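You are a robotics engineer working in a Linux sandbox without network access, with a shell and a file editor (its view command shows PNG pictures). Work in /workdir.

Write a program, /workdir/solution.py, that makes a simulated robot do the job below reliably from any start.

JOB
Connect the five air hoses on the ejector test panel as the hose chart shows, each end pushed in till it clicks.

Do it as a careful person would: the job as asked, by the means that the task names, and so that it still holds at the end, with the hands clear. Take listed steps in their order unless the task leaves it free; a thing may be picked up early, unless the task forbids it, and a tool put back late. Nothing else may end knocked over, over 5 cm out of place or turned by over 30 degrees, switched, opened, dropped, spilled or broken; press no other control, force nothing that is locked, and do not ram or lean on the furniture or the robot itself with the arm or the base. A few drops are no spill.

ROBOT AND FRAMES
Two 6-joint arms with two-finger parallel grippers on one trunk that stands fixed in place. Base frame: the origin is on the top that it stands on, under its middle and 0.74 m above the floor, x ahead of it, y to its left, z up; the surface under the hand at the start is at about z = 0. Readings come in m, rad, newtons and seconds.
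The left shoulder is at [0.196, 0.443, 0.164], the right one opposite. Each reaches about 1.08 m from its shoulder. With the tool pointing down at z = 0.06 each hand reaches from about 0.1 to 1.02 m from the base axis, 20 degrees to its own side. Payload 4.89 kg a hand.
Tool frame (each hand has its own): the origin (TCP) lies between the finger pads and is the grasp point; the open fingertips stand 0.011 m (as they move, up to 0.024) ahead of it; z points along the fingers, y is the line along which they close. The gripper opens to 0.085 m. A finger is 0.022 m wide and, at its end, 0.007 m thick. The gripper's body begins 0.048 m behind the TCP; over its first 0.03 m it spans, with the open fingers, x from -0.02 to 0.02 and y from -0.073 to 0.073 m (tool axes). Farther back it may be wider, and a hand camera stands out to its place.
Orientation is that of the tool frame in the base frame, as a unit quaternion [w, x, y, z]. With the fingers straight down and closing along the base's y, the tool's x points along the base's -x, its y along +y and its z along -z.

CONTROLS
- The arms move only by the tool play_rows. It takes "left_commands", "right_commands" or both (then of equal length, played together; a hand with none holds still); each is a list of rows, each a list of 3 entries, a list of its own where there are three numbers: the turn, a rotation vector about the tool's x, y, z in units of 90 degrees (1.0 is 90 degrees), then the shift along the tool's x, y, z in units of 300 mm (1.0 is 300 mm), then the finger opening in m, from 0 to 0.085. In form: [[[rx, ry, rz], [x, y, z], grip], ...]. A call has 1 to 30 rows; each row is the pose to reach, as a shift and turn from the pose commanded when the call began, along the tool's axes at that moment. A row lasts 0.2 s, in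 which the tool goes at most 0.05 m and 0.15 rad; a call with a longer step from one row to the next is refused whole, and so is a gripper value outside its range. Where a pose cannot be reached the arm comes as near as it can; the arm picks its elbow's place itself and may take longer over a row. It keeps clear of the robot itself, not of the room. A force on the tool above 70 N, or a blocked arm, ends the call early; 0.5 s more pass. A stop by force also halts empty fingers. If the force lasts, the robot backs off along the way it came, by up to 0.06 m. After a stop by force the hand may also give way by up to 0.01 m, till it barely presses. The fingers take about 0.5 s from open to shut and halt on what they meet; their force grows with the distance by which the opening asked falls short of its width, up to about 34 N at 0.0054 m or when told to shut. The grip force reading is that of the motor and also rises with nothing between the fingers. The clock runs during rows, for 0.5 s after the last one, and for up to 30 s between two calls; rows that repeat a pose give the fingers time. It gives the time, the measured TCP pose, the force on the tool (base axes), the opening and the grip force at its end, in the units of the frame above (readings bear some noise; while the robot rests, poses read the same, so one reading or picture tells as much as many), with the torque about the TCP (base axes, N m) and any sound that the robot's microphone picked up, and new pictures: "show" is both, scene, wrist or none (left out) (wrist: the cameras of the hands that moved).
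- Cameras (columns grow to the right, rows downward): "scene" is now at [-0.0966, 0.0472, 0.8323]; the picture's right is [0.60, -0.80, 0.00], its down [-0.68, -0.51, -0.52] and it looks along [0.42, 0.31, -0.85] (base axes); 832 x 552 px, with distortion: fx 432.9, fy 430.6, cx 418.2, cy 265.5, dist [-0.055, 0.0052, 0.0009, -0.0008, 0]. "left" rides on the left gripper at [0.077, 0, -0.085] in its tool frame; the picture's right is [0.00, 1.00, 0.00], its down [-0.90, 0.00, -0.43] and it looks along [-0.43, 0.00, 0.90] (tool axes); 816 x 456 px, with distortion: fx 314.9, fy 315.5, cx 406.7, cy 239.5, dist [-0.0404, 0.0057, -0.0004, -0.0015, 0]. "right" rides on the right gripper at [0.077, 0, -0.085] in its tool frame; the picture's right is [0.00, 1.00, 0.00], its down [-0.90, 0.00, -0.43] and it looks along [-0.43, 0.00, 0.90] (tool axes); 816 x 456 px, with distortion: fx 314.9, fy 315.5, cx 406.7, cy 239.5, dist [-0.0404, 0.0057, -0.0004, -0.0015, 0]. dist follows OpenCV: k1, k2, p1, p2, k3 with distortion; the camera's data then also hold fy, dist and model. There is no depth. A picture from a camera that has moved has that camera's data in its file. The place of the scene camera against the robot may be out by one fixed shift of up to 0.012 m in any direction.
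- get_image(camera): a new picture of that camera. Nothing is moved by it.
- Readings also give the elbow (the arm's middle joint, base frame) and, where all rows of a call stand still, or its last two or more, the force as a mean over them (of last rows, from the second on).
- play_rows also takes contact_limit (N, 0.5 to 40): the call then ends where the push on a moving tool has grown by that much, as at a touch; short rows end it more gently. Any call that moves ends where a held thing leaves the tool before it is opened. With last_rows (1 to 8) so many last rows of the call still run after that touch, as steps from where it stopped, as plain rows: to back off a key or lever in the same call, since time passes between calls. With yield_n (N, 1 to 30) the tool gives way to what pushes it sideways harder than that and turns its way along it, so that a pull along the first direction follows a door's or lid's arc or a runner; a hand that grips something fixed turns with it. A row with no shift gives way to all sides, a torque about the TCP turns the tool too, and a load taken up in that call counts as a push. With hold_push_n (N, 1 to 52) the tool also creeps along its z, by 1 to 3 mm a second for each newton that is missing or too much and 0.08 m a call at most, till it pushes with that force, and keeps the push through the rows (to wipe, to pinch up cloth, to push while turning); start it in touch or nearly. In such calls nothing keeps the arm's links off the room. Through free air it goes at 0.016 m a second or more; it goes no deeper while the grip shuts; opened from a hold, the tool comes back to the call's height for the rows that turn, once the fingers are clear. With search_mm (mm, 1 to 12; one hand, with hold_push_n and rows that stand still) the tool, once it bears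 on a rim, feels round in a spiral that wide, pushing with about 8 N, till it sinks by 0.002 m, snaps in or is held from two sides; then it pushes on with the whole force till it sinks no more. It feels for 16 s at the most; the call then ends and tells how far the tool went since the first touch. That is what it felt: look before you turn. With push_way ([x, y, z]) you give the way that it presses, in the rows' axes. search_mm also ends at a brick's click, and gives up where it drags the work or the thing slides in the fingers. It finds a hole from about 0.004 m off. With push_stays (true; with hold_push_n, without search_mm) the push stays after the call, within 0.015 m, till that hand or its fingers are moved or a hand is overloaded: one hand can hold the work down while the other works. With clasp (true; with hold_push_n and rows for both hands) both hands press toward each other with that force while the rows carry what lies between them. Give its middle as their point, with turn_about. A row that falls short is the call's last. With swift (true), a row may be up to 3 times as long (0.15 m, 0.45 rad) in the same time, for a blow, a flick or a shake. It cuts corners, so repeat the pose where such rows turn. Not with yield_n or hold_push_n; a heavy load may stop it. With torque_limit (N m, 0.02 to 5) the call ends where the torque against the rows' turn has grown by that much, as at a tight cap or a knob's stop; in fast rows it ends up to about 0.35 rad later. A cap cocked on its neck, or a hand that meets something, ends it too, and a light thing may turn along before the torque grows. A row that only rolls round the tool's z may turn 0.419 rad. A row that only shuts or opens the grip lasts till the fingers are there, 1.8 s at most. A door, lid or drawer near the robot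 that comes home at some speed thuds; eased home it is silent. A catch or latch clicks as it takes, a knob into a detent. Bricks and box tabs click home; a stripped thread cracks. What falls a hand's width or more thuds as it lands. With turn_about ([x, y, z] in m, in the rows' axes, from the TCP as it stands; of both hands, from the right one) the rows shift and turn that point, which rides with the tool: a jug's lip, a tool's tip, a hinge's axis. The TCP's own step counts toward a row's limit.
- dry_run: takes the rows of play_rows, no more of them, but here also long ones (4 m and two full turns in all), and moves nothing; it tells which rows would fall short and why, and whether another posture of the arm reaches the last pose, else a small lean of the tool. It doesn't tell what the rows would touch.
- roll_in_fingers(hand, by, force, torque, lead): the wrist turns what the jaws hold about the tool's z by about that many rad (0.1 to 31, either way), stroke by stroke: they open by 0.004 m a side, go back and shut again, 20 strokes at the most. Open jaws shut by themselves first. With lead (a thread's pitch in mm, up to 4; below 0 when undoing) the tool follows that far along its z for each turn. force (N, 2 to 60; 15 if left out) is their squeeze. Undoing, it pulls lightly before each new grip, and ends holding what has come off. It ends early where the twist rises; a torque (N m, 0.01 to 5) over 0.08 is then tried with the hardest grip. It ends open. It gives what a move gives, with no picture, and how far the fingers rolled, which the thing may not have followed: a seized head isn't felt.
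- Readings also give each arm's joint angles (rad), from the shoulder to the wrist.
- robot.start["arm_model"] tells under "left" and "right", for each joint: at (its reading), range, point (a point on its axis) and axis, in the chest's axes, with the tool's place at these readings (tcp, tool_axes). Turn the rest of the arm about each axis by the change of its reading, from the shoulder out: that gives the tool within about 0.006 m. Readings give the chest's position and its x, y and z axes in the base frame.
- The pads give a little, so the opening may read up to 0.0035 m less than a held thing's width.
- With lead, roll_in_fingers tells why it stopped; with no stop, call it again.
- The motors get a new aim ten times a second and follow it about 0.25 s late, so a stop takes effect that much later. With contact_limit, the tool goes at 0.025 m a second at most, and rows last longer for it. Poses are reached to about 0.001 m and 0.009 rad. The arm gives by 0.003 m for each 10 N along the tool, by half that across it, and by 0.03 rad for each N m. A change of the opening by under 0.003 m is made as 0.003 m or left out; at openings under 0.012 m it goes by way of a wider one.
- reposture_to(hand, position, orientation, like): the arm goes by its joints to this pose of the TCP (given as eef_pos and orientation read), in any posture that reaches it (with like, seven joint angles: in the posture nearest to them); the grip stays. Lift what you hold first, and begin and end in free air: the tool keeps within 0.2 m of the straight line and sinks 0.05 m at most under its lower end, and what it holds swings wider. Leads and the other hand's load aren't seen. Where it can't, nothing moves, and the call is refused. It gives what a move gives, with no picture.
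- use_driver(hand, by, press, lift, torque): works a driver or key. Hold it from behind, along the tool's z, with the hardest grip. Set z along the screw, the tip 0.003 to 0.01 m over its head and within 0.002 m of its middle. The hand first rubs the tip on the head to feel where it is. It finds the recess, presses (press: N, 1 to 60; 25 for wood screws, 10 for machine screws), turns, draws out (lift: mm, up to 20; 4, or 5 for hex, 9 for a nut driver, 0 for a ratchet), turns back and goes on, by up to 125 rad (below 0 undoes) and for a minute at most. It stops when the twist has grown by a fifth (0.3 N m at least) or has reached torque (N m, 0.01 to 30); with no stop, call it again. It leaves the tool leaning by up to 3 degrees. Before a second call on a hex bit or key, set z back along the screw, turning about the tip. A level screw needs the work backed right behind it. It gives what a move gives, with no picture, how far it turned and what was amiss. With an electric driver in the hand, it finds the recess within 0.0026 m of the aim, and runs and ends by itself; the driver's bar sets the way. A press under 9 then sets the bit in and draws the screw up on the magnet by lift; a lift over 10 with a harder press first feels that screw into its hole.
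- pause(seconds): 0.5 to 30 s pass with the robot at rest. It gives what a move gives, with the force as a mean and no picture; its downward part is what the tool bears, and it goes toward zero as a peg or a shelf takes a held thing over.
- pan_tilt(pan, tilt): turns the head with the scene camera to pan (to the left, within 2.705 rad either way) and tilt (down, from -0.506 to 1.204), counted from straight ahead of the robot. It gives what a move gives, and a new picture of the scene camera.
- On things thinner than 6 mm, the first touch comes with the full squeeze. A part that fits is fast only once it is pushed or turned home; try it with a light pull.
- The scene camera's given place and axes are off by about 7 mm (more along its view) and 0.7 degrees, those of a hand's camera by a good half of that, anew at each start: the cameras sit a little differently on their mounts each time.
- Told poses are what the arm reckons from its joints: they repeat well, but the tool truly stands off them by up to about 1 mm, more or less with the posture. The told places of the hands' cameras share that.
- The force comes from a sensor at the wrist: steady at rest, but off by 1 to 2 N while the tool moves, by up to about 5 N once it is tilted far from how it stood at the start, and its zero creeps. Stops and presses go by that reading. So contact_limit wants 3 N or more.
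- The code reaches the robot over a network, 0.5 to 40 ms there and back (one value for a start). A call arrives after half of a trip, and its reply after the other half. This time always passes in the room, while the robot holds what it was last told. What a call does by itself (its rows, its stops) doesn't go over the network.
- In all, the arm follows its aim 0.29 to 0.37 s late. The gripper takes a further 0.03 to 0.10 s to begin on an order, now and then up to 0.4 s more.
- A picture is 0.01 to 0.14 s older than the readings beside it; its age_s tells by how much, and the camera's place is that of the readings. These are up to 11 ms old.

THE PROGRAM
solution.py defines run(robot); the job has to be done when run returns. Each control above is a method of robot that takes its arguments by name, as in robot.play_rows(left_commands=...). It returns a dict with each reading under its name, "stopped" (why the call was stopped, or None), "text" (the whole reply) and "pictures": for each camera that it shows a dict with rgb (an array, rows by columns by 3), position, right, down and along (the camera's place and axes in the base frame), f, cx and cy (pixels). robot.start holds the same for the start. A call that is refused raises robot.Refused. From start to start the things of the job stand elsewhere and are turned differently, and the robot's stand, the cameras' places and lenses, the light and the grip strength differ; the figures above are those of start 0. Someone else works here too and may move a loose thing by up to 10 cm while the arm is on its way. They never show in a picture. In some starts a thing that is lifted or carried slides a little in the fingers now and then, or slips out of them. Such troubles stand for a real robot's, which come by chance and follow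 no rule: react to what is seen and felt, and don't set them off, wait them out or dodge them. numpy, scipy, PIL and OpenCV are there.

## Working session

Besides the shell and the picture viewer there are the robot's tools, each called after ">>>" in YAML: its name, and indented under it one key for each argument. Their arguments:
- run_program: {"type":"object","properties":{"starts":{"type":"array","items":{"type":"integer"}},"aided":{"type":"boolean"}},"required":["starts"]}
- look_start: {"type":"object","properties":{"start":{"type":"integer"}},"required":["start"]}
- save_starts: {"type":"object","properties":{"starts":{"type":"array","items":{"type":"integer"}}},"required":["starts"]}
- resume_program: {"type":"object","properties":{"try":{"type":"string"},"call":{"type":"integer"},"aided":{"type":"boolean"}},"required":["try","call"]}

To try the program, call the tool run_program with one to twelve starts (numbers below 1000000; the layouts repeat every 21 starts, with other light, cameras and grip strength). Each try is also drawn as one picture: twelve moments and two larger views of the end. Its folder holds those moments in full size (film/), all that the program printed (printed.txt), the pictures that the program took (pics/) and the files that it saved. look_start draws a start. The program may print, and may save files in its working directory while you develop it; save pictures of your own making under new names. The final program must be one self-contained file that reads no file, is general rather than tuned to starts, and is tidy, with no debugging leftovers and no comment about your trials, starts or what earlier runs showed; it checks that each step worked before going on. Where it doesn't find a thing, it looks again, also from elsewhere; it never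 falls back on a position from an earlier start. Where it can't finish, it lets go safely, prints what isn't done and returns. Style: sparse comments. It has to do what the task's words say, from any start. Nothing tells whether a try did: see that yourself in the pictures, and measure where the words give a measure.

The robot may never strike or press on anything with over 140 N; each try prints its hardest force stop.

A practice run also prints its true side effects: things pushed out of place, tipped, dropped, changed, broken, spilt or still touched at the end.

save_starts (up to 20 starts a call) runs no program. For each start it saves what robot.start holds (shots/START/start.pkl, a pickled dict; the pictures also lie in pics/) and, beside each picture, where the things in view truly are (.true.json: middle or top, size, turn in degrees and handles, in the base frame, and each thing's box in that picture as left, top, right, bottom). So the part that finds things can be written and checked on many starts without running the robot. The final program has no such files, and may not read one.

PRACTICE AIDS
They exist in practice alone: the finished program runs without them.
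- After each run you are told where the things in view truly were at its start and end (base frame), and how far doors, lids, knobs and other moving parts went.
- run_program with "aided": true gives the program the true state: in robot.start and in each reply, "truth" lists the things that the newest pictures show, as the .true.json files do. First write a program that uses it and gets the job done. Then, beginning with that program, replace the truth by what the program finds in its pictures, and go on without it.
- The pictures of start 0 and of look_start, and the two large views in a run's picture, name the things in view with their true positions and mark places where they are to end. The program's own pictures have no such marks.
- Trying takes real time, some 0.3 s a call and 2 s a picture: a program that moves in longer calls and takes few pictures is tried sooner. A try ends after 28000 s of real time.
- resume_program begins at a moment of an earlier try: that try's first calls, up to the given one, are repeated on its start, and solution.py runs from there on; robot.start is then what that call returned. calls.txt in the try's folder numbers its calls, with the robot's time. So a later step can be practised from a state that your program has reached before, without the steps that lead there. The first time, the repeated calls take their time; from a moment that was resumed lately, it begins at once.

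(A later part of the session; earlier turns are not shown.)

```bash
cd /workdir; cat src/f_job.py
```

```text
# ---------------------------------------------------------------- measuring what is held

FLOPS = np.radians(np.arange(-140, 141, 2))


def sight_port(views, guess):
    """Where the pictures put a port's mouth."""
    A, b = np.eye(3), guess.copy()
    for view in views:
        pixel = find_bore(view, guess, 0.003)
        if pixel is not None:
            ray = view.rays(pixel)[0]
            weight = 12 * (np.eye(3) - np.outer(ray, ray))
            A, b = A + weight, b + weight @ view.eye
    return np.linalg.solve(A, b)


def sight_hold(view, hold, colour):
    """The hold, corrected if the sleeve's edges show that it has slid in the fingers."""
    (p, R), axis, sideways = view.pose, held_axis(hold), np.eye(3)[1]
    side, shifts = np.cross(sideways, axis), np.arange(-0.01, 0.01, 0.0001)
    metal = np.sqrt(view.gray + 5) if colour == "black" else (
        np.sqrt(view.rgb.min(2) + 5.0) - 0.5 * view.stain(colour) / np.sqrt(view.gray + 20))
    metal = cv2.GaussianBlur(metal, (0, 0), 0.6)
    marks = hold.centre + np.array([[FRONT - 0.0003, 0.0062], [REAR, 0.0043], [FERRULE, 0.0041]]) @ [axis, side]
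    steps = []
    for mark, half, sign in zip(marks, (0.0015, 0.0035, 0.0025), (1, -1, 1)):
        points = mark + shifts[:, None, None] * axis + np.outer(np.linspace(-half, half, 9), sideways)
        steps.append(np.maximum(sign * np.gradient(sample(metal, view.project(p + points @ R.T), 0.0).mean(1)), 0))
    match = ndimage.maximum_filter1d(steps, 15).prod(0)
    if match.max() < 0.005:
        return hold
    steps = np.array(steps) * (np.abs(shifts - shifts[match > 0.98 * match.max()].mean()) < 0.0013)
    weights = np.maximum(steps - 0.6 * steps.max(1, keepdims=True), 0) + 1e-12
    slid = weights @ shifts / weights.sum(1)
    normals = np.cross(sideways, marks + np.outer(slid, axis) - R.T @ (view.eye - p))[::2]
    along, aside = np.linalg.solve(normals @ np.c_[axis, side], normals @ axis * slid[::2]) - 0.0005
    log('   sight', 1000 * along, 1000 * aside, 1000 * (slid[1] - slid[2]), match.max())  #dev
    if not 0.0001 < slid[1] - slid[2] < 0.0011:
        return hold
    return hold._replace(centre=hold.centre + along * (abs(along) > 0.0012) * axis
                         + aside * (abs(aside) > 0.0023) * side)


def flop_scores(view, end):
    """For each of FLOPS, how much the far end of the held hose seems to hang that way."""
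    R, covered = view.pose[1], cv2.dilate(view.hand.astype(np.float32), np.ones((13, 13)))
    out, reach, drop = np.meshgrid(azimuth(-R[:, 0]) + FLOPS, np.arange(0.14, 0.181, 0.01),
                                   np.arange(0.02, 0.091, 0.005), indexing="ij")
    centres = end.centre + reach[..., None] * heading(out) - drop[..., None] * UP
    axis = 0.45 * heading(out) - 0.893 * UP
    frame = np.stack([axis, unit(np.cross(axis, centres - view.eye))], -2)

    def share(along, aside):
        points = centres[..., None, :] + np.array(list(itertools.product(along, aside))) @ frame
        hidden = (np.abs(unit(points - view.eye) @ R[:, 1]) < 0.11) | (sample(covered, view.project(points)) > 0)
        shown = np.where(hidden, np.nan, view.shows(end.colour, points))
        return np.nansum(shown, -1) / np.maximum(np.isfinite(shown).sum(-1), 1), np.isfinite(shown).mean(-1)

    body, seen = share(np.linspace(-0.014, 0.005, 5), [-0.004, 0, 0.004])
    flanks = [share(np.linspace(-0.025, 0.005, 5), [aside])[0] for aside in (-0.013, 0.013)]
    tail = np.max([share([-0.032, -0.04, -0.048], [aside])[0] for aside in (-0.004, 0, 0.004)], 0)
    score = np.maximum(body + 0.3 * tail - np.maximum(*flanks) - 0.5 * share([0.016, 0.022], [-0.006, 0.006])[0],
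                       0.5 * body)
    score = (np.where(seen > 0.45, score, 0.7 - 0.06 * FLOPS[:, None, None] ** 2)
             - 0.08 * ((drop - 0.051) / 0.025) ** 2 - 0.08 * ((reach - 0.167) / 0.02) ** 2)
    # The near part of the hose already bends toward the same side.
    gap = np.linspace(-0.006, 0.006, 25)
    profile = sample(view.stain(end.colour), view.project(end.centre - 0.047 * end.axis + np.outer(gap, R[:, 1])))
    bend = 210 * gap[ndimage.uniform_filter1d(profile, 7, mode="nearest").argmax()]
    return score.max((1, 2)) - np.clip(0.5 * np.abs(np.clip(FLOPS, -1.3, 1.3) - bend) - 0.2, 0, 0.4)


# ---------------------------------------------------------------- the job

LOOKOUTS = ((0.3, 0.41, 0.36), (0.3, 0.3, 0.4), (0.26, 0.5, 0.4))
CALIBRATION = (((-0.02, 0.17, 0.28), (-0.02, 0.06, 0), (0.7, -0.7, 0)), ((0.09, 0, 0.24), (-0.05, 0, 0.05), (0, -1, 0)),
               ((-0.04, 0, 0.22), (-0.04, 0, 0), (1, 0.3, 0)), ((-0.02, -0.17, 0.28), (-0.02, -0.06, 0), (0.3, 1, 0)))
CHART_EYES, CHART_MIDDLE = ((0.03, -0.04, 0.36), (0.02, -0.1, 0.39), (0.05, 0.08, 0.38)), (0.26, 0, 0.12)
LEFT_REST, RIGHT_REST = np.array([0.3, 0.0, 1.5, 1.5, np.pi / 2, 0.0]), np.array([0.5, -0.3, 0.32])
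HIGH, CARRY = 0.21, 0.33
TURNING_PLACE = (0.1, -0.08, CARRY)
PECKS = sorted(itertools.product(np.arange(-3, 4) * 0.0022, np.arange(-1, 2) * 0.0018),
               key=lambda at: np.hypot(at[0] + 0.0008, 2.2 * at[1]))[:15]
SETBACKS_PER_HOSE = 8


class Setback(Exception):
    pass


def spread(x0, x1, y0, y1, z=0.01):
    return np.array([(x, y, z) for x in np.linspace(x0, x1, 5) for y in np.linspace(y0, y1, 4)])


def spots_on(end):
    return end.centre + np.outer([TIP, FRONT, MIDDLE, REAR, FERRULE - 0.01], end.axis)


def clutter(lying, end):
    """The points of hoses on the table, but for those of this end."""
    return lying[to_segment(lying, *(end.centre + np.outer([TIP, -0.05], end.axis))) > 0.0095]


class Job:
    def __init__(self, robot):
        self.robot = robot
        self.arm = Arm(robot, Room(np.array(LOOKOUTS[0]) * [1, 1, 0] + [0.07, 0, 0]))
        self.hoses, self.latched = [], set()
        self.standoff, self.hold, self.dropped = None, None, False
        self.shunned = collections.defaultdict(list)
        self.setbacks, self.snags = collections.Counter(), collections.Counter()

    @property
    def room(self):
        return self.arm.room

    def tour(self, poses, floor):
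        return [self.arm.look() for p, R in poses if self.arm.travel(p, R, floor, hold=2)]

    def survey(self, points, distance=0.33, count=3):
        self.rise(HIGH)
        return self.tour(viewpoints(self.room, points, distance, count, self.arm.joints, HIGH, 0.7), HIGH)

    def rise(self, height, **options):
        """Goes up along the freest straight line."""
        p, R = self.arm.aim
        if p[2] > height - 0.005:
            return True
        slants = np.vstack([0 * UP, circle(0.25, 8), circle(0.6, 8)])
        points = p + (UP + slants)[:, None] * np.linspace(0, height - p[2], 25)[:, None]
        q = inverse(points, np.broadcast_to(R, points.shape[:2] + (3, 3)))
        spare = self.room.clearance(q, self.arm.width)
        free = np.logical_and.accumulate(spare >= np.clip(spare[:, :1], -0.02, 0) - 0.001, 1).sum(1)
        brush = self.room.brushing(q, self.arm.width).mean(1)
        k = (free / 25 - 60 * brush - 0.15 * norm(slants)).argmax()
        log('   rise', k, free[k], brush[k])  #dev
        return self.arm.move(points[k, free[k] - 1] if free[k] else points[0, 6], step=0.02, **options)

    def park_right_arm(self):
        start = self.robot.start
        w, x, y, z = start["right_orientation"]
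        shift = Rotation.from_quat([x, y, z, w]).inv().apply(RIGHT_REST - start["right_eef_pos"])
        self.robot.play_rows(right_commands=[[[0, 0, 0], (shift * t / 0.3).tolist(), 0.085]
                                             for t in np.linspace(0, 1, int(norm(shift) / 0.04) + 2)[1:]])

    def locate_panel(self):
        for eye in np.array(LOOKOUTS):
            views = self.tour([camera_pose(eye, eye * [1, 1, 0], [1, 0, 0])], 0.2)
            room = find_panel(views[0]) if views else None
            if room:
                self.arm.room = room
                views += self.tour([camera_pose(room.place(eye), room.place(at), away)
                                    for eye, at, away in CALIBRATION], 0.15)
                fitted = calibrate(views, room)
                if fitted:
                    self.arm.mount, self.arm.room = fitted
                    log('ROOM', self.arm.mount, self.room.origin, self.room.yaw)  #dev
                    return
        raise Setback("the panel was not found")

    def study_chart(self):
        room = self.room
        for eye in CHART_EYES:
            for view in self.tour([camera_pose(room.place(eye), room.place(CHART_MIDDLE), [1, 0, 0.5], 0.15)], 0.2):
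                self.hoses = read_chart(view, room) or []
            if self.hoses:
                log('CHART', self.hoses)  #dev
                return
        raise Setback("the chart could not be read")

    def loose_ends(self, views, colour):
        plugs = [plugged_end(self.room, port, colour).centre for port in self.room.plugged]
        ends = [self.settled(end) for end in find_ends(views, colour, self.room)
                if all(norm(end.centre - plug) > 0.012 for plug in plugs) and self.room.to_hoses(end.centre) > 0.008]
        for end in ends: log('  found', end.centre, end.axis, versus(end))  #dev
        return ends

    def settled(self, end):
        """Puts an end that seems to lie on the table exactly on it."""
        table = self.room.origin[2] + SLEEVE_R
        if abs(end.centre[2] - table) > 0.0018 or abs(end.axis[2]) > 0.05:
            return end
        return End(end.colour, np.r_[end.centre[:2], table], unit(end.axis * [1, 1, 0]))

    def refine(self, end, grip=None):
        """Measures an end from close by, in postures like that of the grip."""
        near = inverse(grip.p, grip.R) if grip else self.arm.joints
        views = []
        for p, R in viewpoints(self.room, spots_on(end), 0.19, 4, near, end.centre[2] + 0.05, 0.4, end.axis):
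            views += self.tour([(p, R)], min(p[2], HIGH))
            if len(views) < 2:
                continue
            for guess in itertools.chain([end], (other for other in find_ends(views, end.colour, self.room)
                                                 if norm(other.centre - end.centre) < 0.015)):
                fitted, shares = fit_end(views, fit_end(views, guess)[0])
                log('  refine', fitted.centre, fitted.axis, shares, versus(fitted))  #dev
                if sorted(shares)[-2] > 0.7:
                    return self.settled(fitted), [view for view, share in zip(views, shares) if share > 0.5]
        raise Setback(f"the {end.colour} end is not where it was seen")

    def confirm(self, end, views):
        """A last look at an end, which may have crept or been moved."""
        view = self.arm.look()
        fitted, shares = fit_end(views + [view], end)
        log('  standoff', fitted.centre, fitted.axis, shares, versus(fitted))  #dev
        if shares[-1] < 0.5:
            alone, (share,) = fit_end([view], fit_end([view], end)[0])
            log('  standoff alone', alone.centre, alone.axis, share, versus(alone))  #dev
            if share > max(0.6, shares[-1] + 0.2):
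                shift = alone.centre - end.centre + MIDDLE * (alone.axis - end.axis)
                ray = unit(end.centre - view.eye)
                fitted, shares = end._replace(centre=end.centre + shift - ray * (shift @ ray)), [share]
        if shares[-1] < 0.3 or norm(fitted.centre - end.centre) > 0.006 or fitted.axis @ end.axis < 0.98:
            raise Setback(f"the {end.colour} end has moved")
        return self.settled(fitted)

    def take(self, end, grip, views):
        arm = self.arm
        log('  grip', grip.cost, grip.p, 'lean', grip.hold.lean, 'depth', grip.depth, 'skew', grip.skew, 'roll', grip.roll, 'back', grip.back)  #dev
        above = grip.p + STANDOFF * grip.back
        if not arm.travel(above, grip.R, min(above[2], 0.1), grip=grip.opening, hold=2):
            raise Setback(f"no way leads to the {end.colour} end")
        end = self.confirm(end, views)
        p, R, _ = grip_pose(end, grip.roll, grip.hold.lean, grip.depth, grip.skew)
        self.standoff = arm.aim
        arm.move(p + 0.6 * STANDOFF * grip.back, R, step=0.01)
        if arm.move(p, R, step=0.004, hold=2, contact_limit=5):
            arm.settle(p, R)
        elif norm(arm.pose[0] - p) < 0.003:
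            arm.move(arm.pose[0] + 0.0007 * grip.back, R, hold=1)
        else:
            raise Setback(f"the fingers met something on their way to the {end.colour} end")
        p, R = arm.pose
        arm.play([], grip=0, hold=3)
        arm.trail.clear()
        log('  closed', arm.width, arm.reply['left_gripper_force'], arm.force, arm.pose[0] - p)  #dev
        if not self.holding():
            raise Setback(f"the fingers did not close on the {end.colour} sleeve")
        axis = R.T @ end.axis
        hold = Hold(None, np.arctan2(axis[0], axis[2]))
        middle = R.T @ (end.centre + MIDDLE * end.axis - p) * [1, 0, 1]
        self.hold = hold._replace(centre=middle - MIDDLE * held_axis(hold))
        log('  hold', self.hold)  #dev
        arm.look(); log('   held', versus(self.held(end.colour)))  #dev

    def held(self, colour):
        p, R = self.arm.pose
        return End(colour, p + R @ self.hold.centre, R @ held_axis(self.hold))

    def holding(self):
        return 0.0113 < self.arm.width < 0.0142

    def check_grip(self):
        if not self.holding():
            self.dropped = True
            raise Setback("the end slipped out of the fingers")

    def first_end(self, hoses):
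        """Picks up a loose hose and plugs one end of it in, as one of these like hoses."""
        arm, room, colour = self.arm, self.room, hoses[0].colour
        side = 1 if sum(PORTS[port][1] for port in hoses[0].ports) > 0 else -1
        regions = [spread(-0.24, 0.24, 0.16 * side, 0.38 * side), spread(-0.24, 0.24, -0.16 * side, -0.38 * side)]
        regions.insert(0 if self.dropped else 2, spread(-0.24, 0.16, -0.18, 0.18))

        def ways(end):
            return grips(room, end, [clutter(lying, end), *room.hoses.values()])

        def cost(option):
            grip, end = option
            return (grip.cost + 3 * sum(norm(end.centre - place) < 0.02 for place in self.shunned[colour])
                    + 20 * self.dropped * room.to_panel(end.centre))

        for region in regions:
            views = self.survey(room.place(region))
            lying = lying_hoses(views, room)
            options = [(found[0], end) for end in self.loose_ends(views, colour) if (found := ways(end))]
            if options:
                break
        else:
            raise Setback(f"no {colour} hose was found within reach")
        grip, end = min(options, key=cost)
        self.shunned[colour].append(end.centre)
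        end, views = self.refine(end, grip)
        found = ways(end)
        if not found:
            raise Setback(f"the {colour} end is out of reach")
        self.take(end, found[0], views)
        arm.move(arm.aim[0] + 0.02 * UP, step=0.02)
        self.plug_first(hoses, 4.5 + 1.5 * self.setbacks[hoses[0]])
< truncated lines 293-330 >
...nned[hose] = False, 0, []

    def carry_high(self, tip, way=None):
        """Brings the held end upright over tip; with no way given, by the least motion."""
        arm = self.arm
        if way is None:
            q = inverse(*upright(self.hold, tip, AZIMUTHS))
            free = self.room.clearance(q, 0.014) > 0.005
            way = AZIMUTHS[np.where(free, np.abs(q - arm.joints) @ JOINT_WEIGHTS, np.inf).argmin()]
        arrived = arm.travel(*upright(self.hold, tip, way), CARRY - 0.04, speed=0.7, hold=4)
        self.check_grip()
        return way if arrived else None

    def sight_flop(self, colour, way):
        """How far from straight ahead the held hose hangs; a turn of the hand tells it from the background."""
        arm, belief, home = self.arm, 0 * FLOPS, self.arm.aim
        tip = self.held(colour).centre - TIP * UP
        for pose in (upright(self.hold, tip, way + 0.3), upright(self.hold, tip, way - 0.3)):
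            if self.room.clearance(inverse(*pose), 0.014) > 0.003:
                arm.move(*pose, turn=0.06, hold=4)
                scores = flop_scores(arm.look(), self.held(colour))
                belief = (scores - ((FLOPS[:, None] - FLOPS) / 0.5) ** 2).max(1)
                arm.move(*home, turn=0.06, hold=4)
                break
        belief = belief + flop_scores(arm.look(), self.held(colour))
        log('   held', versus(self.held(colour)), true_flop(self, colour, way), 'belief', belief.max())  #dev
        return FLOPS[belief.argmax()]

    def present(self, colour, landings, bearable):
        """Holds a first end over the port, and in the way, from which its hose falls best."""
        spot, choice = self.room.place(TURNING_PLACE), None
        way = self.carry_high(spot)
        for tries_left in (3, 2, 1, 0):
            if way is None:
                break
            flop = self.sight_flop(colour, way)
            costs = first_costs(self.room, colour, landings, self.hold, flop)
            best = min(costs, key=costs.get, default=None)
            log('  flop', np.degrees(flop), 'now', choice, costs.get(choice), 'best', best, costs.get(best))  #dev
            if best is None or (choice and costs[best] > bearable):
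                break
            if choice in costs and costs[choice] < (costs[best] + 0.6 if tries_left else bearable):
                return choice[0], way, way + np.pi + flop
            if choice:
                self.carry_high(spot)
            choice = best
            self.carry_high(spot, AZIMUTHS[choice[1]])
            way = self.carry_high(self.room.port(choice[0]) * [1, 1, 0] + (CARRY - 0.04) * UP, AZIMUTHS[choice[1]])
        raise Setback(f"held by this end, the {colour} hose would fall out of reach")

    def follow_hose(self, hose, port):
        """Looks at the hose in a port from more and more sides; gives its other end and the views."""
        root = plugged_end(self.room, port, hose.colour)
        ring = root.centre * [1, 1, 0] + circle(0.17, 12) + 0.03 * UP
        views, expected = [], self.room.hoses[hose]
        for points, distance in ((np.vstack([expected[::6], expected[-1] + circle(0.04, 6) - 0.03 * UP]), 0.3),
                                 (ring, 0.4), (ring[:7], 0.33), (ring[6:], 0.33)):
            views = views[-3:] + self.survey(points, distance)
            if len(views) < 3:
                continue
            points, end, share = trace(views, root, self.room)
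            log('  traced', share, end.centre, end.axis, versus(end))  #dev
            if share > 0.9 and (judge(views, end) > 0.3).sum() >= 2:
                self.room.hoses[hose] = points
                fitted, shares = fit_end(views, fit_end(views, end)[0])
                log('  fitted', shares, versus(fitted))  #dev
                return fitted if sorted(shares)[-2] > 0.65 else end, views
        raise Setback(f"the hose in {port} could not be followed to its other end")

    def second_end(self, hose, first):
        """Plugs in the free end of a hose that sits in first."""
        arm, room, port = self.arm, self.room, fellow(hose, first)
        room.plugged.pop(port, None)
        end, views = self.follow_hose(hose, first)
        own, lying = room.hoses[hose], lying_hoses(views, room)
        carries = {lean: Carry(room, hose, first, lean) for lean in LEANS}

        def planned(end):
            hoses = [clutter(lying, end), own[norm(own - end.centre) > 0.05], *carries[LEANS[0]].hoses]
            plan = plan_second(room, end, carries, hoses, self.shunned[hose])
            log('  plan second', plan and plan[0], 'out', np.degrees(azimuth(end.centre - room.port(first))), norm((end.centre - room.port(first))[:2]))  #dev
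            if plan is None or plan[0] > 6 + 1.5 * self.setbacks[hose]:
                self.snags[hose] += 1
                raise Setback(f"the free end of the hose in {first} cannot be brought to {port}")
            return plan[1:]

        def slack():
            log('      carry', arm.pose[0], arm.force - zero, norm(arm.force - zero))  #dev
            return norm(arm.force - zero) < 5 and self.holding() and "pop" not in arm.heard

        end, views = self.refine(end, planned(end)[0])
        grip, path = planned(end)
        self.shunned[hose].append(grip.roll)
        self.take(end, grip, views)
        zero = arm.force
        if not arm.follow(path, 5, slack):
            self.check_grip()
            raise Setback(f"the {hose.colour} hose caught on something")
        way = azimuth(path[-1][1][:, 0])
        self.seat(hose, port, way, 0.05, seated_arch(room, hose))
        arm.room = room.with_hose(room.hoses[hose])
        end, _ = self.follow_hose(hose, port)
        log('  arc', 1000 * (end.centre - plugged_end(room, first, hose.colour).centre))  #dev

    def seat(self, hose, port, way, height, line):
        """Lowers the held end from height over a port, pushes it in and lets go; the hose then lies along line."""
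        arm, colour, views = self.arm, hose.colour, []
        for above in (height, 0.018):
            arm.move(*upright(self.hold, self.room.port(port) + above * UP, way), step=0.012, hold=2)
            self.check_grip()
            views.append(arm.look())
            log('   held', versus(self.held(colour)), true_flop(self, colour, way))  #dev
            self.hold = sight_hold(views[-1], self.hold, colour)
        mouth = sight_port(views, self.room.port(port))
        self.mouth = mouth; log('  seat', port, 'way', np.degrees(way), 'mouth-port', 1000 * (mouth - self.room.port(port)))  #dev
        p, R = upright(self.hold, mouth, way)
        arm.heard.discard("snap")
        trail = list(arm.trail)
        for ahead, aside in PECKS:
            log('    peck', ahead, aside)  #dev
            if self.push(p + ahead * heading(way) + aside * R[:, 1], R):
                break
            arm.move(np.r_[arm.pose[0][:2], max(arm.pose[0][2], p[2]) + 0.003], R, loaded=True)
            arm.trail = list(trail)
        else:
            raise Setback(f"the {colour} end did not find the bore of {port}")
        self.room.plugged[port], self.room.hoses[hose] = colour, line
        if not self.clicked():
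            self.rock()
        if not self.clicked():
            self.push_by_shoulder(mouth, R)
        self.let_go(way)
        if not self.clicked():
            raise Setback(f"the {colour} end did not click in {port}")
        self.latched.add(port)
        print(f"the {colour} end clicked in {port}")

    def clicked(self):
        return "snap" in self.arm.heard

    def push(self, p, R):
        """Steps the held end down through the pose p, giving way sideways; False if it misses the bore."""
        arm = self.arm
        arm.move(p + 0.0025 * UP, R, step=0.006, hold=2)
        arm.settle(p + 0.0025 * UP, R)
        zero, force, touch, inside = arm.force, np.zeros(3), None, False
        while force[2] < 28 and arm.pose[0][2] > p[2] - HOME_DEPTH - 0.003 and not self.clicked():
            step = 0.001 if inside else 0.0013
            arm.play([(arm.aim[0] + 0.00017 * force * [1, 1, 0] - step * UP, R)], hold=2, loaded=True)
            force, moved = arm.force - zero, arm.pose[0] - p
            log('     push', 1000 * moved, force, arm.heard)  #dev
            self.check_grip()
            if inside or self.clicked():
                continue
            if norm(moved[:2]) > 0.0035 or (force[2] < 5 and moved[2] < (touch[0] - 0.003 if touch else -0.006)):
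                return False
            if touch is None and force[2] > 2.5:
                touch = (moved[2], force[2])
            elif touch and force[2] > max(8.5, touch[1] + 4):
                inside = touch[0] - moved[2] > 0.00012 * (force[2] - touch[1])
                if not inside:
                    return False
        return inside or self.clicked()

    def rock(self):
        """Leans the pushed end to and fro about its tip, as it may have turned in the fingers."""
        arm = self.arm
        p, R = arm.aim
        tip = p + R @ (self.hold.centre + TIP * held_axis(self.hold))
        for angle in (-0.08, 0.08, -0.16, 0.16, 0.0):
            turn = rotation(angle * R[:, 1])
            pose = (tip + turn @ (p - tip), turn @ R)
            if not self.clicked() and self.room.clearance(inverse(pose[0] + 0.008 * UP, pose[1]), 0.014) > -0.004:
                arm.move(*pose, turn=0.04, hold=2, loaded=True)
                log('     rock', angle, arm.force, arm.heard)  #dev

    def push_by_shoulder(self, mouth, R):
        """Takes the hose just behind the sleeve, which gives a firmer push than friction."""
        arm, hold = self.arm, self.hold
        p = arm.pose[0]
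        edge = (FINGERTIP - hold.centre[2]) / np.cos(hold.lean) + 0.0048 * np.tan(hold.lean)
        height = mouth[2] - 0.004 + TIP - (R @ hold.centre)[2] + edge - REAR + 0.001
        arm.play([(p, R)], hold=1, loaded=True)
        arm.play([], grip=0.022, hold=1)
        arm.move(np.r_[p[:2], height], step=0.01, hold=1)
        arm.play([], grip=0, hold=3)
        zero, force = arm.force, np.zeros(3)
        while force[2] < 34 and arm.pose[0][2] > height - 0.012 and arm.width > 0.004 and not self.clicked():
            arm.play([(arm.aim[0] - 0.0015 * UP, R)], hold=2, loaded=True)
            force = arm.force - zero
            log('     shoulder', 1000 * (arm.pose[0] - np.r_[p[:2], height]), force, arm.width, arm.heard)  #dev
        middle = arm.aim[0]
        for shift in circle(0.0025, 6):
            if force[2] > 15 and not self.clicked():
                arm.play([(middle + shift, R)], hold=2, loaded=True)
                log('     wiggle', 1000 * (arm.pose[0] - np.r_[p[:2], height]), arm.force - zero, arm.width, arm.heard)  #dev

    def let_go(self, way):
        arm = self.arm
        p, R = arm.pose
        arm.play([(p, R)], hold=1, loaded=True)
        arm.play([], grip=LOOSE - 0.002, hold=2)
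        arm.move(p + 0.03 * heading(way) + 0.012 * UP, step=0.01)
        self.standoff = None
        self.rise(HIGH)

    def recover(self):
        """Takes what the hand holds back to where it came from, and lets go."""
        arm = self.arm
        arm.aim = arm.pose
        if arm.grip == 0:
            if arm.trail and (arm.width < 0.003 or not arm.follow(arm.trail[::-1], 10)):
                self.standoff = None
            arm.play([], grip=LOOSE + 0.006, hold=3)
        if self.standoff:
            arm.follow([self.standoff], 15)
        self.standoff = None
        self.rise(HIGH)
        arm.play([], grip=LOOSE)

    def inspect(self):
        """Looks at the ends that were plugged in, and forgets those that are not home."""
        room, popped = self.room, "pop" in self.arm.heard
        self.arm.heard.clear()
        plugs = {port: plugged_end(room, port, colour) for port, colour in room.plugged.items()}
        for distance in (0.26, 0.32, 0.22) if plugs else ():
            views = self.survey(np.array([end.centre + s * UP for end in plugs.values() for s in (-0.009, 0.02)]),
                                distance, 4)
            count = len(self.latched)
            for port, end in plugs.items():
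                empty = any(find_bore(view, room.port(port), 0.001) is not None for view in views)
                fitted, shares = fit_end(views, end)
                seen = sum(share > 0.65 for share in shares) >= 2
                log('  inspect', port, empty, seen, 1000 * (fitted.centre - end.centre), np.round(shares, 2))  #dev
                if empty and not seen:
                    room.plugged.pop(port, None)
                if (empty and not seen) or (popped and seen and fitted.centre[2] > end.centre[2] + 0.0025):
                    self.latched.discard(port)
            if not popped or len(self.latched) < count:
                break
        for hose in self.hoses:
            if not set(hose.ports) & set(room.plugged):
                room.hoses.pop(hose, None)

    def undone(self):
        return [hose for hose in self.hoses if not set(hose.ports) <= self.latched]

    def work(self):
        while todo := [hose for hose in self.undone() if self.setbacks[hose] < SETBACKS_PER_HOSE]:
            begun = [(port not in self.latched, hose, port) for hose in todo for port in hose.ports
                     if port in self.room.plugged]
            loose, hose, port = min(begun) if begun else (None, next_hoses(self.room, todo)[0], None)
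            log('STEP', hose, port, self.snags[hose])  #dev
            try:
                if not begun:
                    self.first_end(next_hoses(self.room, todo))
                elif loose or self.snags[hose] > 1:
                    self.replug(hose, port)
                else:
                    self.second_end(hose, port)
                if "pop" in self.arm.heard or not self.undone():
                    self.inspect()
            except (Setback, self.robot.Refused) as setback:
                print(setback)
                log('SETBACK', setback); DEV['setbacks'] = DEV.get('setbacks', 0) + 1  #dev
                if DEV['setbacks'] > 7: return  #dev
                self.setbacks[hose] += 1
                self.snags[hose] += 1
                self.recover()
                if "pop" in self.arm.heard or self.setbacks[hose] > 2:
                    self.inspect()

    def finish(self):
        self.recover()
        self.arm.travel(*forward(LEFT_REST), HIGH)
        for hose in self.undone():
            print(f"not done: the {hose.colour} hose from {hose.ports[0]} to {hose.ports[1]}")
        if self.hoses and not self.undone():
            print("all five hoses are connected")


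def run(robot):
    job = Job(robot)
    try:
        job.park_right_arm()
        job.locate_panel()
        job.study_chart()
        job.arm.play([], grip=LOOSE)
        job.work()
    except (Setback, robot.Refused) as setback:
        print(f"not done: {setback}")
    job.finish()
    log('DONE', len(job.latched), 'setbacks', DEV.get('setbacks', 0))  #dev
```

```bash
cd /workdir; sed -n 288,335p src/f_job.py; cat src/e_plan.py
```

```text
        if not found:
            raise Setback(f"the {colour} end is out of reach")
        self.take(end, found[0], views)
        arm.move(arm.aim[0] + 0.02 * UP, step=0.02)
        self.plug_first(hoses, 4.5 + 1.5 * self.setbacks[hoses[0]])

    def replug(self, hose, port):
        """Draws a first end out of its port again, by a grip from which its hose will fall better."""
        arm, cleared, own = self.arm, self.room.without(hose), self.room.hoses[hose]
        end, out = plugged_end(cleared, port, hose.colour), azimuth(own[len(own) // 3] - own[0])
        landings = {port: landing_costs(cleared, hose, port) for port in hose.ports}
        found = grips(self.room, end, [own[norm(own - end.centre) > 0.06], *cleared.hoses.values()])
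        if not found:
            raise Setback(f"the {hose.colour} end in {port} is out of reach")

        @functools.cache
        def outlook(way):
            flop = wrap(out - way - np.pi)
            costs = first_costs(cleared, hose.colour, landings, found[0].hold, np.clip(flop, -1.3, 1.3))
            return min(costs.values(), default=20) + 5 * max(abs(flop) - 1.2, 0)

        grip = min(found, key=lambda grip: grip.cost + outlook(round(azimuth(grip.roll), 3)))
        log('  replug', 'out', np.degrees(out), 'way', np.degrees(azimuth(grip.roll)), 'outlook', outlook(round(azimuth(grip.roll), 3)))  #dev
        self.rise(HIGH)
        end, views = self.refine(end, grip)
        self.take(end, grip, views)
        arm.room, self.dropped = cleared, True
        self.latched -= set(hose.ports)
        arm.move(arm.aim[0] + 0.02 * UP, step=0.003, loaded=True)
        arm.heard.discard("pop")
        self.plug_first([hose], np.inf)

    def plug_first(self, hoses, bearable):
        """Lifts the held hose clear and plugs the held end in."""
        room, colour = self.room, hoses[0].colour
        if not self.rise(CARRY, contact_limit=6):
            raise Setback(f"the {colour} hose caught on something")
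        self.check_grip()
        landings = {port: landing_costs(room, hose, port) for hose in hoses for port in hose.ports}
        port, way, out = self.present(colour, landings, bearable)
        hose = next(hose for hose in hoses if port in hose.ports)
        self.seat(hose, port, way, 0.1, hanging_hose(plugged_end(room, port, colour), out))
        self.dropped, self.snags[hose], self.shunned[hose] = False, 0, []

    def carry_high(self, tip, way=None):
        """Brings the held end upright over tip; with no way given, by the least motion."""
        arm = self.arm
        if way is None:


# ---------------------------------------------------------------- planning

# How an end lies in the hand: its centre in the tool's frame, and its lean from the tool's z.
Hold = collections.namedtuple("Hold", "centre lean")
Grip = collections.namedtuple("Grip", "cost p R back opening hold roll depth skew")
LEANS, DEPTHS = (0.61, 0.785, 0.96), (0.0095, 0.0076, 0.0057)
LOOSE, STANDOFF = 0.026, 0.035
AZIMUTHS = np.arange(36) * np.pi / 18 - np.pi
JOINT_WEIGHTS = np.array([1.5, 1.5, 1.0, 1.0, 1.0, 0.6])


def tool_axes(axis, side, lean):
    """The hand leans from a sleeve's axis toward side."""
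    c, s = np.cos(lean)[..., None], np.sin(lean)[..., None]
    return axes(axis * s + side * c, axis * c - side * s)


def held_axis(hold):
    return np.array([np.sin(hold.lean), 0, np.cos(hold.lean)])


def upright(hold, tip, way):
    """The tool pose that stands a held end on tip, with the hand leaning toward azimuth way."""
    side = heading(np.asarray(way, float))
    R = tool_axes(np.broadcast_to(-UP, side.shape), side, np.float64(hold.lean))
    return tip + TIP * UP - R @ hold.centre, R


def plugged_end(room, port, colour):
    return End(colour, room.port(port) + (TIP - HOME_DEPTH) * UP, -UP)


def seated_arch(room, hose):
    return arch(*(plugged_end(room, port, hose.colour) for port in hose.ports), 60)


def fellow(hose, port):
    return hose.ports[hose.ports[0] == port]


def next_hoses(room, hoses):
    """The like hoses nearest the robot; but those on the right go last if one of them would pen the shoulder in."""
    middles = {hose: np.mean([PORTS[port] for port in hose.ports], 0) for hose in hoses}
    penned = any(room.with_hose(seated_arch(room, hose)).swing_limit > -1.5 for hose in hoses)
    ranks = {hose: (penned and y < 0, round(x, 2), hose.colour) for hose, (x, y, _) in middles.items()}
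    return [hose for hose in hoses if ranks[hose] == min(ranks.values())]


def grip_pose(end, side, lean, depth, skew):
    """The tool pose whose lower pad corners reach depth past the sleeve's axis."""
    lean, depth, skew = np.asarray(lean), np.asarray(depth), np.asarray(skew)
    side = across(side, end.axis)
    axis = end.axis * np.cos(skew)[..., None] + np.cross(side, end.axis) * np.sin(skew)[..., None]
    R = tool_axes(axis, side, lean)
    corner = FRONT - 0.0005 - 2 * FINGER_HALF * np.sin(lean) - MIDDLE
    p = end.centre + MIDDLE * end.axis + axis * corner[..., None] - side * depth[..., None]
    p = p - R @ [-FINGER_HALF, 0, FINGERTIP]
    return p, R, ((end.centre + MIDDLE * (end.axis - axis) - p)[..., None, :] @ R)[..., 0, :]


def tightness(spare):
    return np.where(spare < 0, np.inf, np.maximum(1 - spare / 0.012, 0) ** 2)


def grips(room, end, hoses):
    """The ways to take an end, cheapest first."""
    top = across(UP + [1e-3, 0, 0], end.axis)
    flat = abs(end.axis[2]) < 0.3
    found = []
    for skew in (0.0, 0.2, -0.2, 0.4, -0.4, 0.6, -0.6) if flat else (0.0,):
        roll, lean, depth, steep = (v.ravel() for v in np.meshgrid(
            [0.0] if skew else np.arange(24) * np.pi / 12, LEANS, DEPTHS, [0.0, 0.7]))
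        side = top * np.cos(roll)[:, None] + np.cross(end.axis, top) * np.sin(roll)[:, None]
        p, R, centre = grip_pose(end, side, lean, depth, np.full(len(roll), skew))
        back = side * np.cos(steep)[:, None] - end.axis * np.sin(steep)[:, None]
        opening = LOOSE + 0.028 * abs(np.tan(skew))
        pads = p[:, 2] + (R[:, 2] @ hand_balls(opening)[:12, :3].T).min(1) - room.origin[2]
        cost = (4 * abs(skew) + 150 * (DEPTHS[0] - depth) + 0.8 * (lean - LEANS[0]) + 0.3 * steep
                + 900 * (1 - back[:, 2]) * np.maximum(0.009 - pads, 0))
        for away in (0, 0.45 * STANDOFF, STANDOFF):
            ok = np.isfinite(cost)
            q = inverse(p[ok] + away * back[ok], R[ok])
            cost[ok] += 0.5 * tightness(room.clearance(q, opening)) + 120 * room.brushing(q, opening, hoses)
        found += [Grip(cost[k], p[k], R[k], back[k], opening, Hold(centre[k], lean[k]), side[k], depth[k], skew)
                  for k in np.flatnonzero(np.isfinite(cost))]
    return sorted(found, key=lambda grip: grip.cost)


def posture_cost(room, q, opening, hoses):
    return 0.5 * tightness(room.clearance(q, opening)) + 2500 * room.brushing(q, opening, hoses) ** 2


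def seat_costs(room, port, hold, hoses):
    """The cost of pushing a held end into a port, for each of AZIMUTHS."""
    p, R = upright(hold, room.port(port) - HOME_DEPTH * UP, AZIMUTHS)
    return sum(weight * posture_cost(room, inverse(p + shift, R), LOOSE - 0.002, hoses) for shift, weight in (
        (0 * UP, 1.0), (0.03 * UP, 0.3), (0.06 * UP, 0.2), (0.03 * heading(AZIMUTHS) + 0.012 * UP, 0.5)))


def fence(room, root, tips, hoses):
    """How nearly a hose that arches from root to each of tips meets other hoses."""
    spokes = root + (tips - root)[..., None, :] * np.linspace(0.15, 1, 12)[:, None]
    flat = [points[points[:, 2] > 0.05] * [1, 1, 0] for points in hoses]
    return np.maximum(1 - room.to_hoses(spokes * [1, 1, 0], flat).min(-1) / 0.025, 0)


def strain(p, R, hold, pivot):
    """How tightly the hand draws a hose that sits in the port at pivot, and winds it round a finger."""
    axis = held_axis(hold)
    run = ((pivot + 0.059 * UP - p)[..., None, :] @ R)[..., 0, :] - hold.centre - (FERRULE - 0.03) * axis
    wound = np.arctan2(np.abs(run[..., 1]), run @ np.cross(axis, [0, 1, 0])) - np.pi / 2
    wound = np.maximum(wound, 0) * np.where(run @ axis < 0, norm(np.cross(unit(run), axis)), 1)
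    return 3 * wound ** 2 + 20 * (wound > 1.15) + 200 * np.maximum(norm(run) + 0.012 * wound - 0.16, 0)


class Carry:
    """A map of the ways in which the free end of a hose that sits in first can be brought over its port."""

    def __init__(self, room, hose, first, lean):
        self.room, self.pivot = room, room.port(first)
        self.hoses = [points for other, points in room.hoses.items() if other != hose]
        port, penned = fellow(hose, first), room.with_hose(seated_arch(room, hose))
        hold = Hold(grip_pose(End("", 0 * UP, -UP), [1.0, 0, 0], lean, DEPTHS[0], 0.0)[2], lean)
        offset = (room.port(port) - self.pivot)[:2]
        out, radius, way = np.meshgrid(azimuth(offset) + AZIMUTHS, norm(offset) + [-0.03, 0, 0.025, 0.05], AZIMUTHS,
                                       indexing="ij")
        tips = self.pivot * [1, 1, 0] + radius[..., None] * heading(out) + 0.085 * UP
        poses = upright(hold, tips, way)
        q, cost = inverse(*poses), strain(*poses, hold, self.pivot)
        ok = np.isfinite(q[..., 0]) & (cost < 20)
        cost += 8 * fence(room, self.pivot, tips[:, :, :1], self.hoses) + 800 * np.maximum(0.012 - room.to_panel(tips), 0)
        cost[ok] += posture_cost(penned, q[ok], 0.014, self.hoses)
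        cost[~ok] = np.inf
        # The swing round the pivot is unrolled to three quarters of a turn each way.
        steps = np.arange(-27, 28)
        nodes = np.arange(len(steps) * cost[0].size).reshape(len(steps), *cost[0].shape)
        cost, self.q = cost[(steps + 18) % 36].ravel(), q[(steps + 18) % 36].reshape(-1, 6)
        self.out = np.repeat(azimuth(offset) + steps * np.pi / 18, nodes[0].size)
        edges = []
        for step in list(itertools.product((1, 0, -1), repeat=3))[:13]:
            a, b = (v[max(step[0], 0):, max(step[1], 0):4 + min(step[1], 0)].ravel()
                    for v in (nodes, np.roll(nodes, step, (0, 1, 2))))
            weight = norm(np.array(step)) * (0.03 + 0.08 * (cost[a] + cost[b]))
            edges.append(np.c_[a, b, weight][(weight < np.inf) & (np.abs(self.q[a] - self.q[b]).max(1) < 0.6)])
        a, b, weight = np.vstack(edges).T
        graph = coo_matrix((weight, (a.astype(int), b.astype(int))), (len(cost), len(cost)))
        seat = seat_costs(penned, port, hold, self.hoses) + cost[nodes[27, 1]] * 0.5
        self.goals = nodes[27, 1][seat < np.inf]
        self.costs, self.toward = dijkstra(graph, False, self.goals, True)
        self.costs += seat[seat < np.inf, None]

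    def entries(self, end, grip):
        """A few good (cost, joint angles after the lift, goal, node) for a grip."""
        q, out = inverse(grip.p + 0.02 * UP, grip.R), azimuth(end.centre - self.pivot)
        nodes = np.flatnonzero((np.abs(wrap(self.out - out)) < 0.4) & np.isfinite(self.costs).any(0))
        if np.isnan(q).any() or not len(nodes):
            return []
        # A hose stays free of twist if its end turns twice as far as it swings.
        turn = (self.q[self.goals] - q) @ [-1, 0, 0, 0, 0, 1]
        swing = self.out[self.goals, None] - self.out[nodes] + wrap(self.out[nodes] - out)
        costs = (self.costs[:, nodes] + 0.12 * (turn[:, None] - 2 * swing) ** 2
                 + 0.25 * (np.abs(self.q[nodes] - q) ** 1.5) @ JOINT_WEIGHTS)
        return [(costs[:, k].min(), q, costs[:, k].argmin(), nodes[k]) for k in np.argsort(costs.min(0))[:18:6]]

    def lift_cost(self, q, node, hold):
        path = np.linspace(q, self.q[node], 12)
        p, R = forward(path)
        tips, strains = p + R @ (hold.centre + TIP * held_axis(hold)), strain(p, R, hold, self.pivot)
        return (posture_cost(self.room, path[1:], 0.014, self.hoses).max() + strains.max() - min(strains[0], 2)
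                + 300 * np.maximum(0.003 - np.minimum(self.room.to_panel(tips), tips[:, 2]), 0).max())

    def path(self, q, goal, node):
        nodes = [node]
        while nodes[-1] != self.goals[goal]:
            nodes.append(self.toward[goal, nodes[-1]])
        return list(zip(*forward(np.vstack([np.linspace(q, self.q[node], 12)[:-1], self.q[nodes]]))))


def plan_second(room, end, carries, hoses, shunned=(), tries=40):
    """The cheapest (cost, grip, path) that brings a free end over its port, or None."""
    options, seen = [], set()
    for grip in grips(room, end, hoses):
        kind = (*np.round(grip.roll, 2), grip.hold.lean, grip.skew)
        if grip.hold.lean in carries and kind not in seen and len(seen) < tries:
            seen.add(kind)
            extra = grip.cost + 1.5 * sum(grip.roll @ roll > 0.85 for roll in shunned)
            options += [(cost + extra, grip, *rest) for cost, *rest in carries[grip.hold.lean].entries(end, grip)]
    best = (np.inf,)
    for cost, grip, q, goal, node in sorted(options, key=lambda option: option[0])[:tries]:
        if cost < best[0]:
            cost += carries[grip.hold.lean].lift_cost(q, node, grip.hold)
        if cost < best[0]:
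            best = (cost, grip, carries[grip.hold.lean].path(q, goal, node))
    return best if best[0] < np.inf else None


def hanging_end(root, out):
    """Where the free end comes to rest when the other one stands upright as root."""
    way = heading(np.float64(out))
    return End(root.colour, root.centre * [1, 1, 0] + 0.168 * way + 0.019 * UP, 0.5 * way - 0.866 * UP)


def hanging_hose(root, out):
    free = hanging_end(root, out)
    return np.vstack([arch(root, free, 60), free.centre + np.outer([REAR, MIDDLE, FRONT], free.axis)])


def landing_costs(room, hose, first):
    """For each of AZIMUTHS, the cost of going on from a hose that hangs that way out of first."""
    root, carries = plugged_end(room, first, hose.colour), {LEANS[0]: Carry(room, hose, first, LEANS[0])}
    others, costs = carries[LEANS[0]].hoses, []
    sweep = links(np.linspace([-1.7, 0, 2, 2, 1.6, 0], [0.4, 0, 2, 2, 1.6, 0], 8))
    for out in AZIMUTHS:
        free, points = hanging_end(root, out), hanging_hose(root, out)
        cost = (2 * np.clip(1 - room.to_panel(points[-12:] + 0.01 * UP).min() / 0.02, 0, 1.5)
                + 2 * np.clip(1 - room.to_walls(points).min() / 0.04, 0, 2)
                + 2 * np.clip(0.3 - to_upper_arm(points[20:], sweep).min() / 0.04, 0, 2)
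                + 6 * fence(room, root.centre, free.centre, others))
        plan = plan_second(room, free, carries, others + [points[:45]], tries=5) if cost < 7 else None
        costs.append(cost + 0.7 * min(plan[0] if plan else 10, 10))
    return ndimage.gaussian_filter1d(np.array(costs), 1.2, mode="wrap")


def first_costs(room, colour, landings, hold, flop):
    """The cost of each (port, index in AZIMUTHS) for a first end whose hose flops by flop from straight ahead."""
    costs, outs, hoses = {}, AZIMUTHS + np.pi + flop, list(room.hoses.values())
    for port, landing in landings.items():
        root = plugged_end(room, port, colour)
        cost = seat_costs(room, port, hold, hoses) + np.interp(outs, AZIMUTHS, landing, period=2 * np.pi)
        hose = (hanging_hose(root, 0)[20::6] - root.centre) @ rotation(np.outer(outs, UP)).swapaxes(1, 2) + root.centre
        for height in (0, 0.1, 0.2):
            q = inverse(*upright(hold, room.port(port) + height * UP, AZIMUTHS))
            cost += posture_cost(room, q, 0.014, hoses) + 1.5 * np.clip(
                1 - to_upper_arm(hose + height * UP, links(np.nan_to_num(q))).min(1) / 0.04, 0, 2)
        costs.update({(port, k): cost[k] for k in np.flatnonzero(np.isfinite(cost))})
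    return costs


def viewpoints(room, points, distance, count, near, floor, steepness=0.6, axis=None):
    """Tool poses near the joint angles given that see points from different sides."""
    target, outward = points.mean(0), directions(260)
    outward = outward[outward[:, 2] > steepness]
    eyes = target + distance * outward
    lines = points[:, None] + unit(eyes[:, None] - points)[:, :, None] * np.linspace(0.008, 0.16, 16)[:, None]
    open_ = (np.minimum(room.to_panel(lines, plugs=False), room.to_walls(lines) + 0.025) > 0.002).all(-1)
    which, spin = np.divmod(np.arange(12 * len(eyes)), 12)
    p, R = camera_pose(eyes[which], target, heading(spin * np.pi / 6), above=0.22)
    seen = (points - eyes[which, None]) @ R @ rotation([0, -CAMERA_LEAN, 0])
    column, row = np.abs(seen[..., 1]) / seen[..., 2], -seen[..., 0] / seen[..., 2]
    framed = (seen[..., 2] > 0.05) & (column < 1.1) & (np.abs(row + 0.03) < 0.62) & (row < np.maximum(
        0.02, 0.7 * (column - 0.3)))
    q = inverse(p, R)
    cost = 5 * (1 - (framed & open_[which]).mean(1)) + 0.3 * np.abs(q - near) @ JOINT_WEIGHTS
    if axis is not None:
        cost += 2 * (outward[which] @ axis) ** 4 + 20 * np.maximum(
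            0.008 - room.to_hoses(lines[:, :, 3:]).min((1, 2)), 0)[which]
    ok = np.flatnonzero(np.isfinite(cost) & (p[:, 2] > floor))
    ok = ok[room.clearance(q[ok], LOOSE) > 0.005]
    ok = ok[room.brushing(q[ok], LOOSE + 0.02, shoulder=False) == 0]
    cost[ok] += 300 * room.shouldering(np.linspace(near[0], q[ok, 0], 8)).max(0)
    poses = []
    while len(ok) and len(poses) < count:
        k = ok[cost[ok].argmin()]
        poses.append((p[k], R[k]))
        apart = outward[which] @ outward[which[k]]
        cost += 0.25 * np.abs(q - q[k]) @ JOINT_WEIGHTS
        ok = ok[apart[ok] < np.cos(0.55)]
    return poses
```

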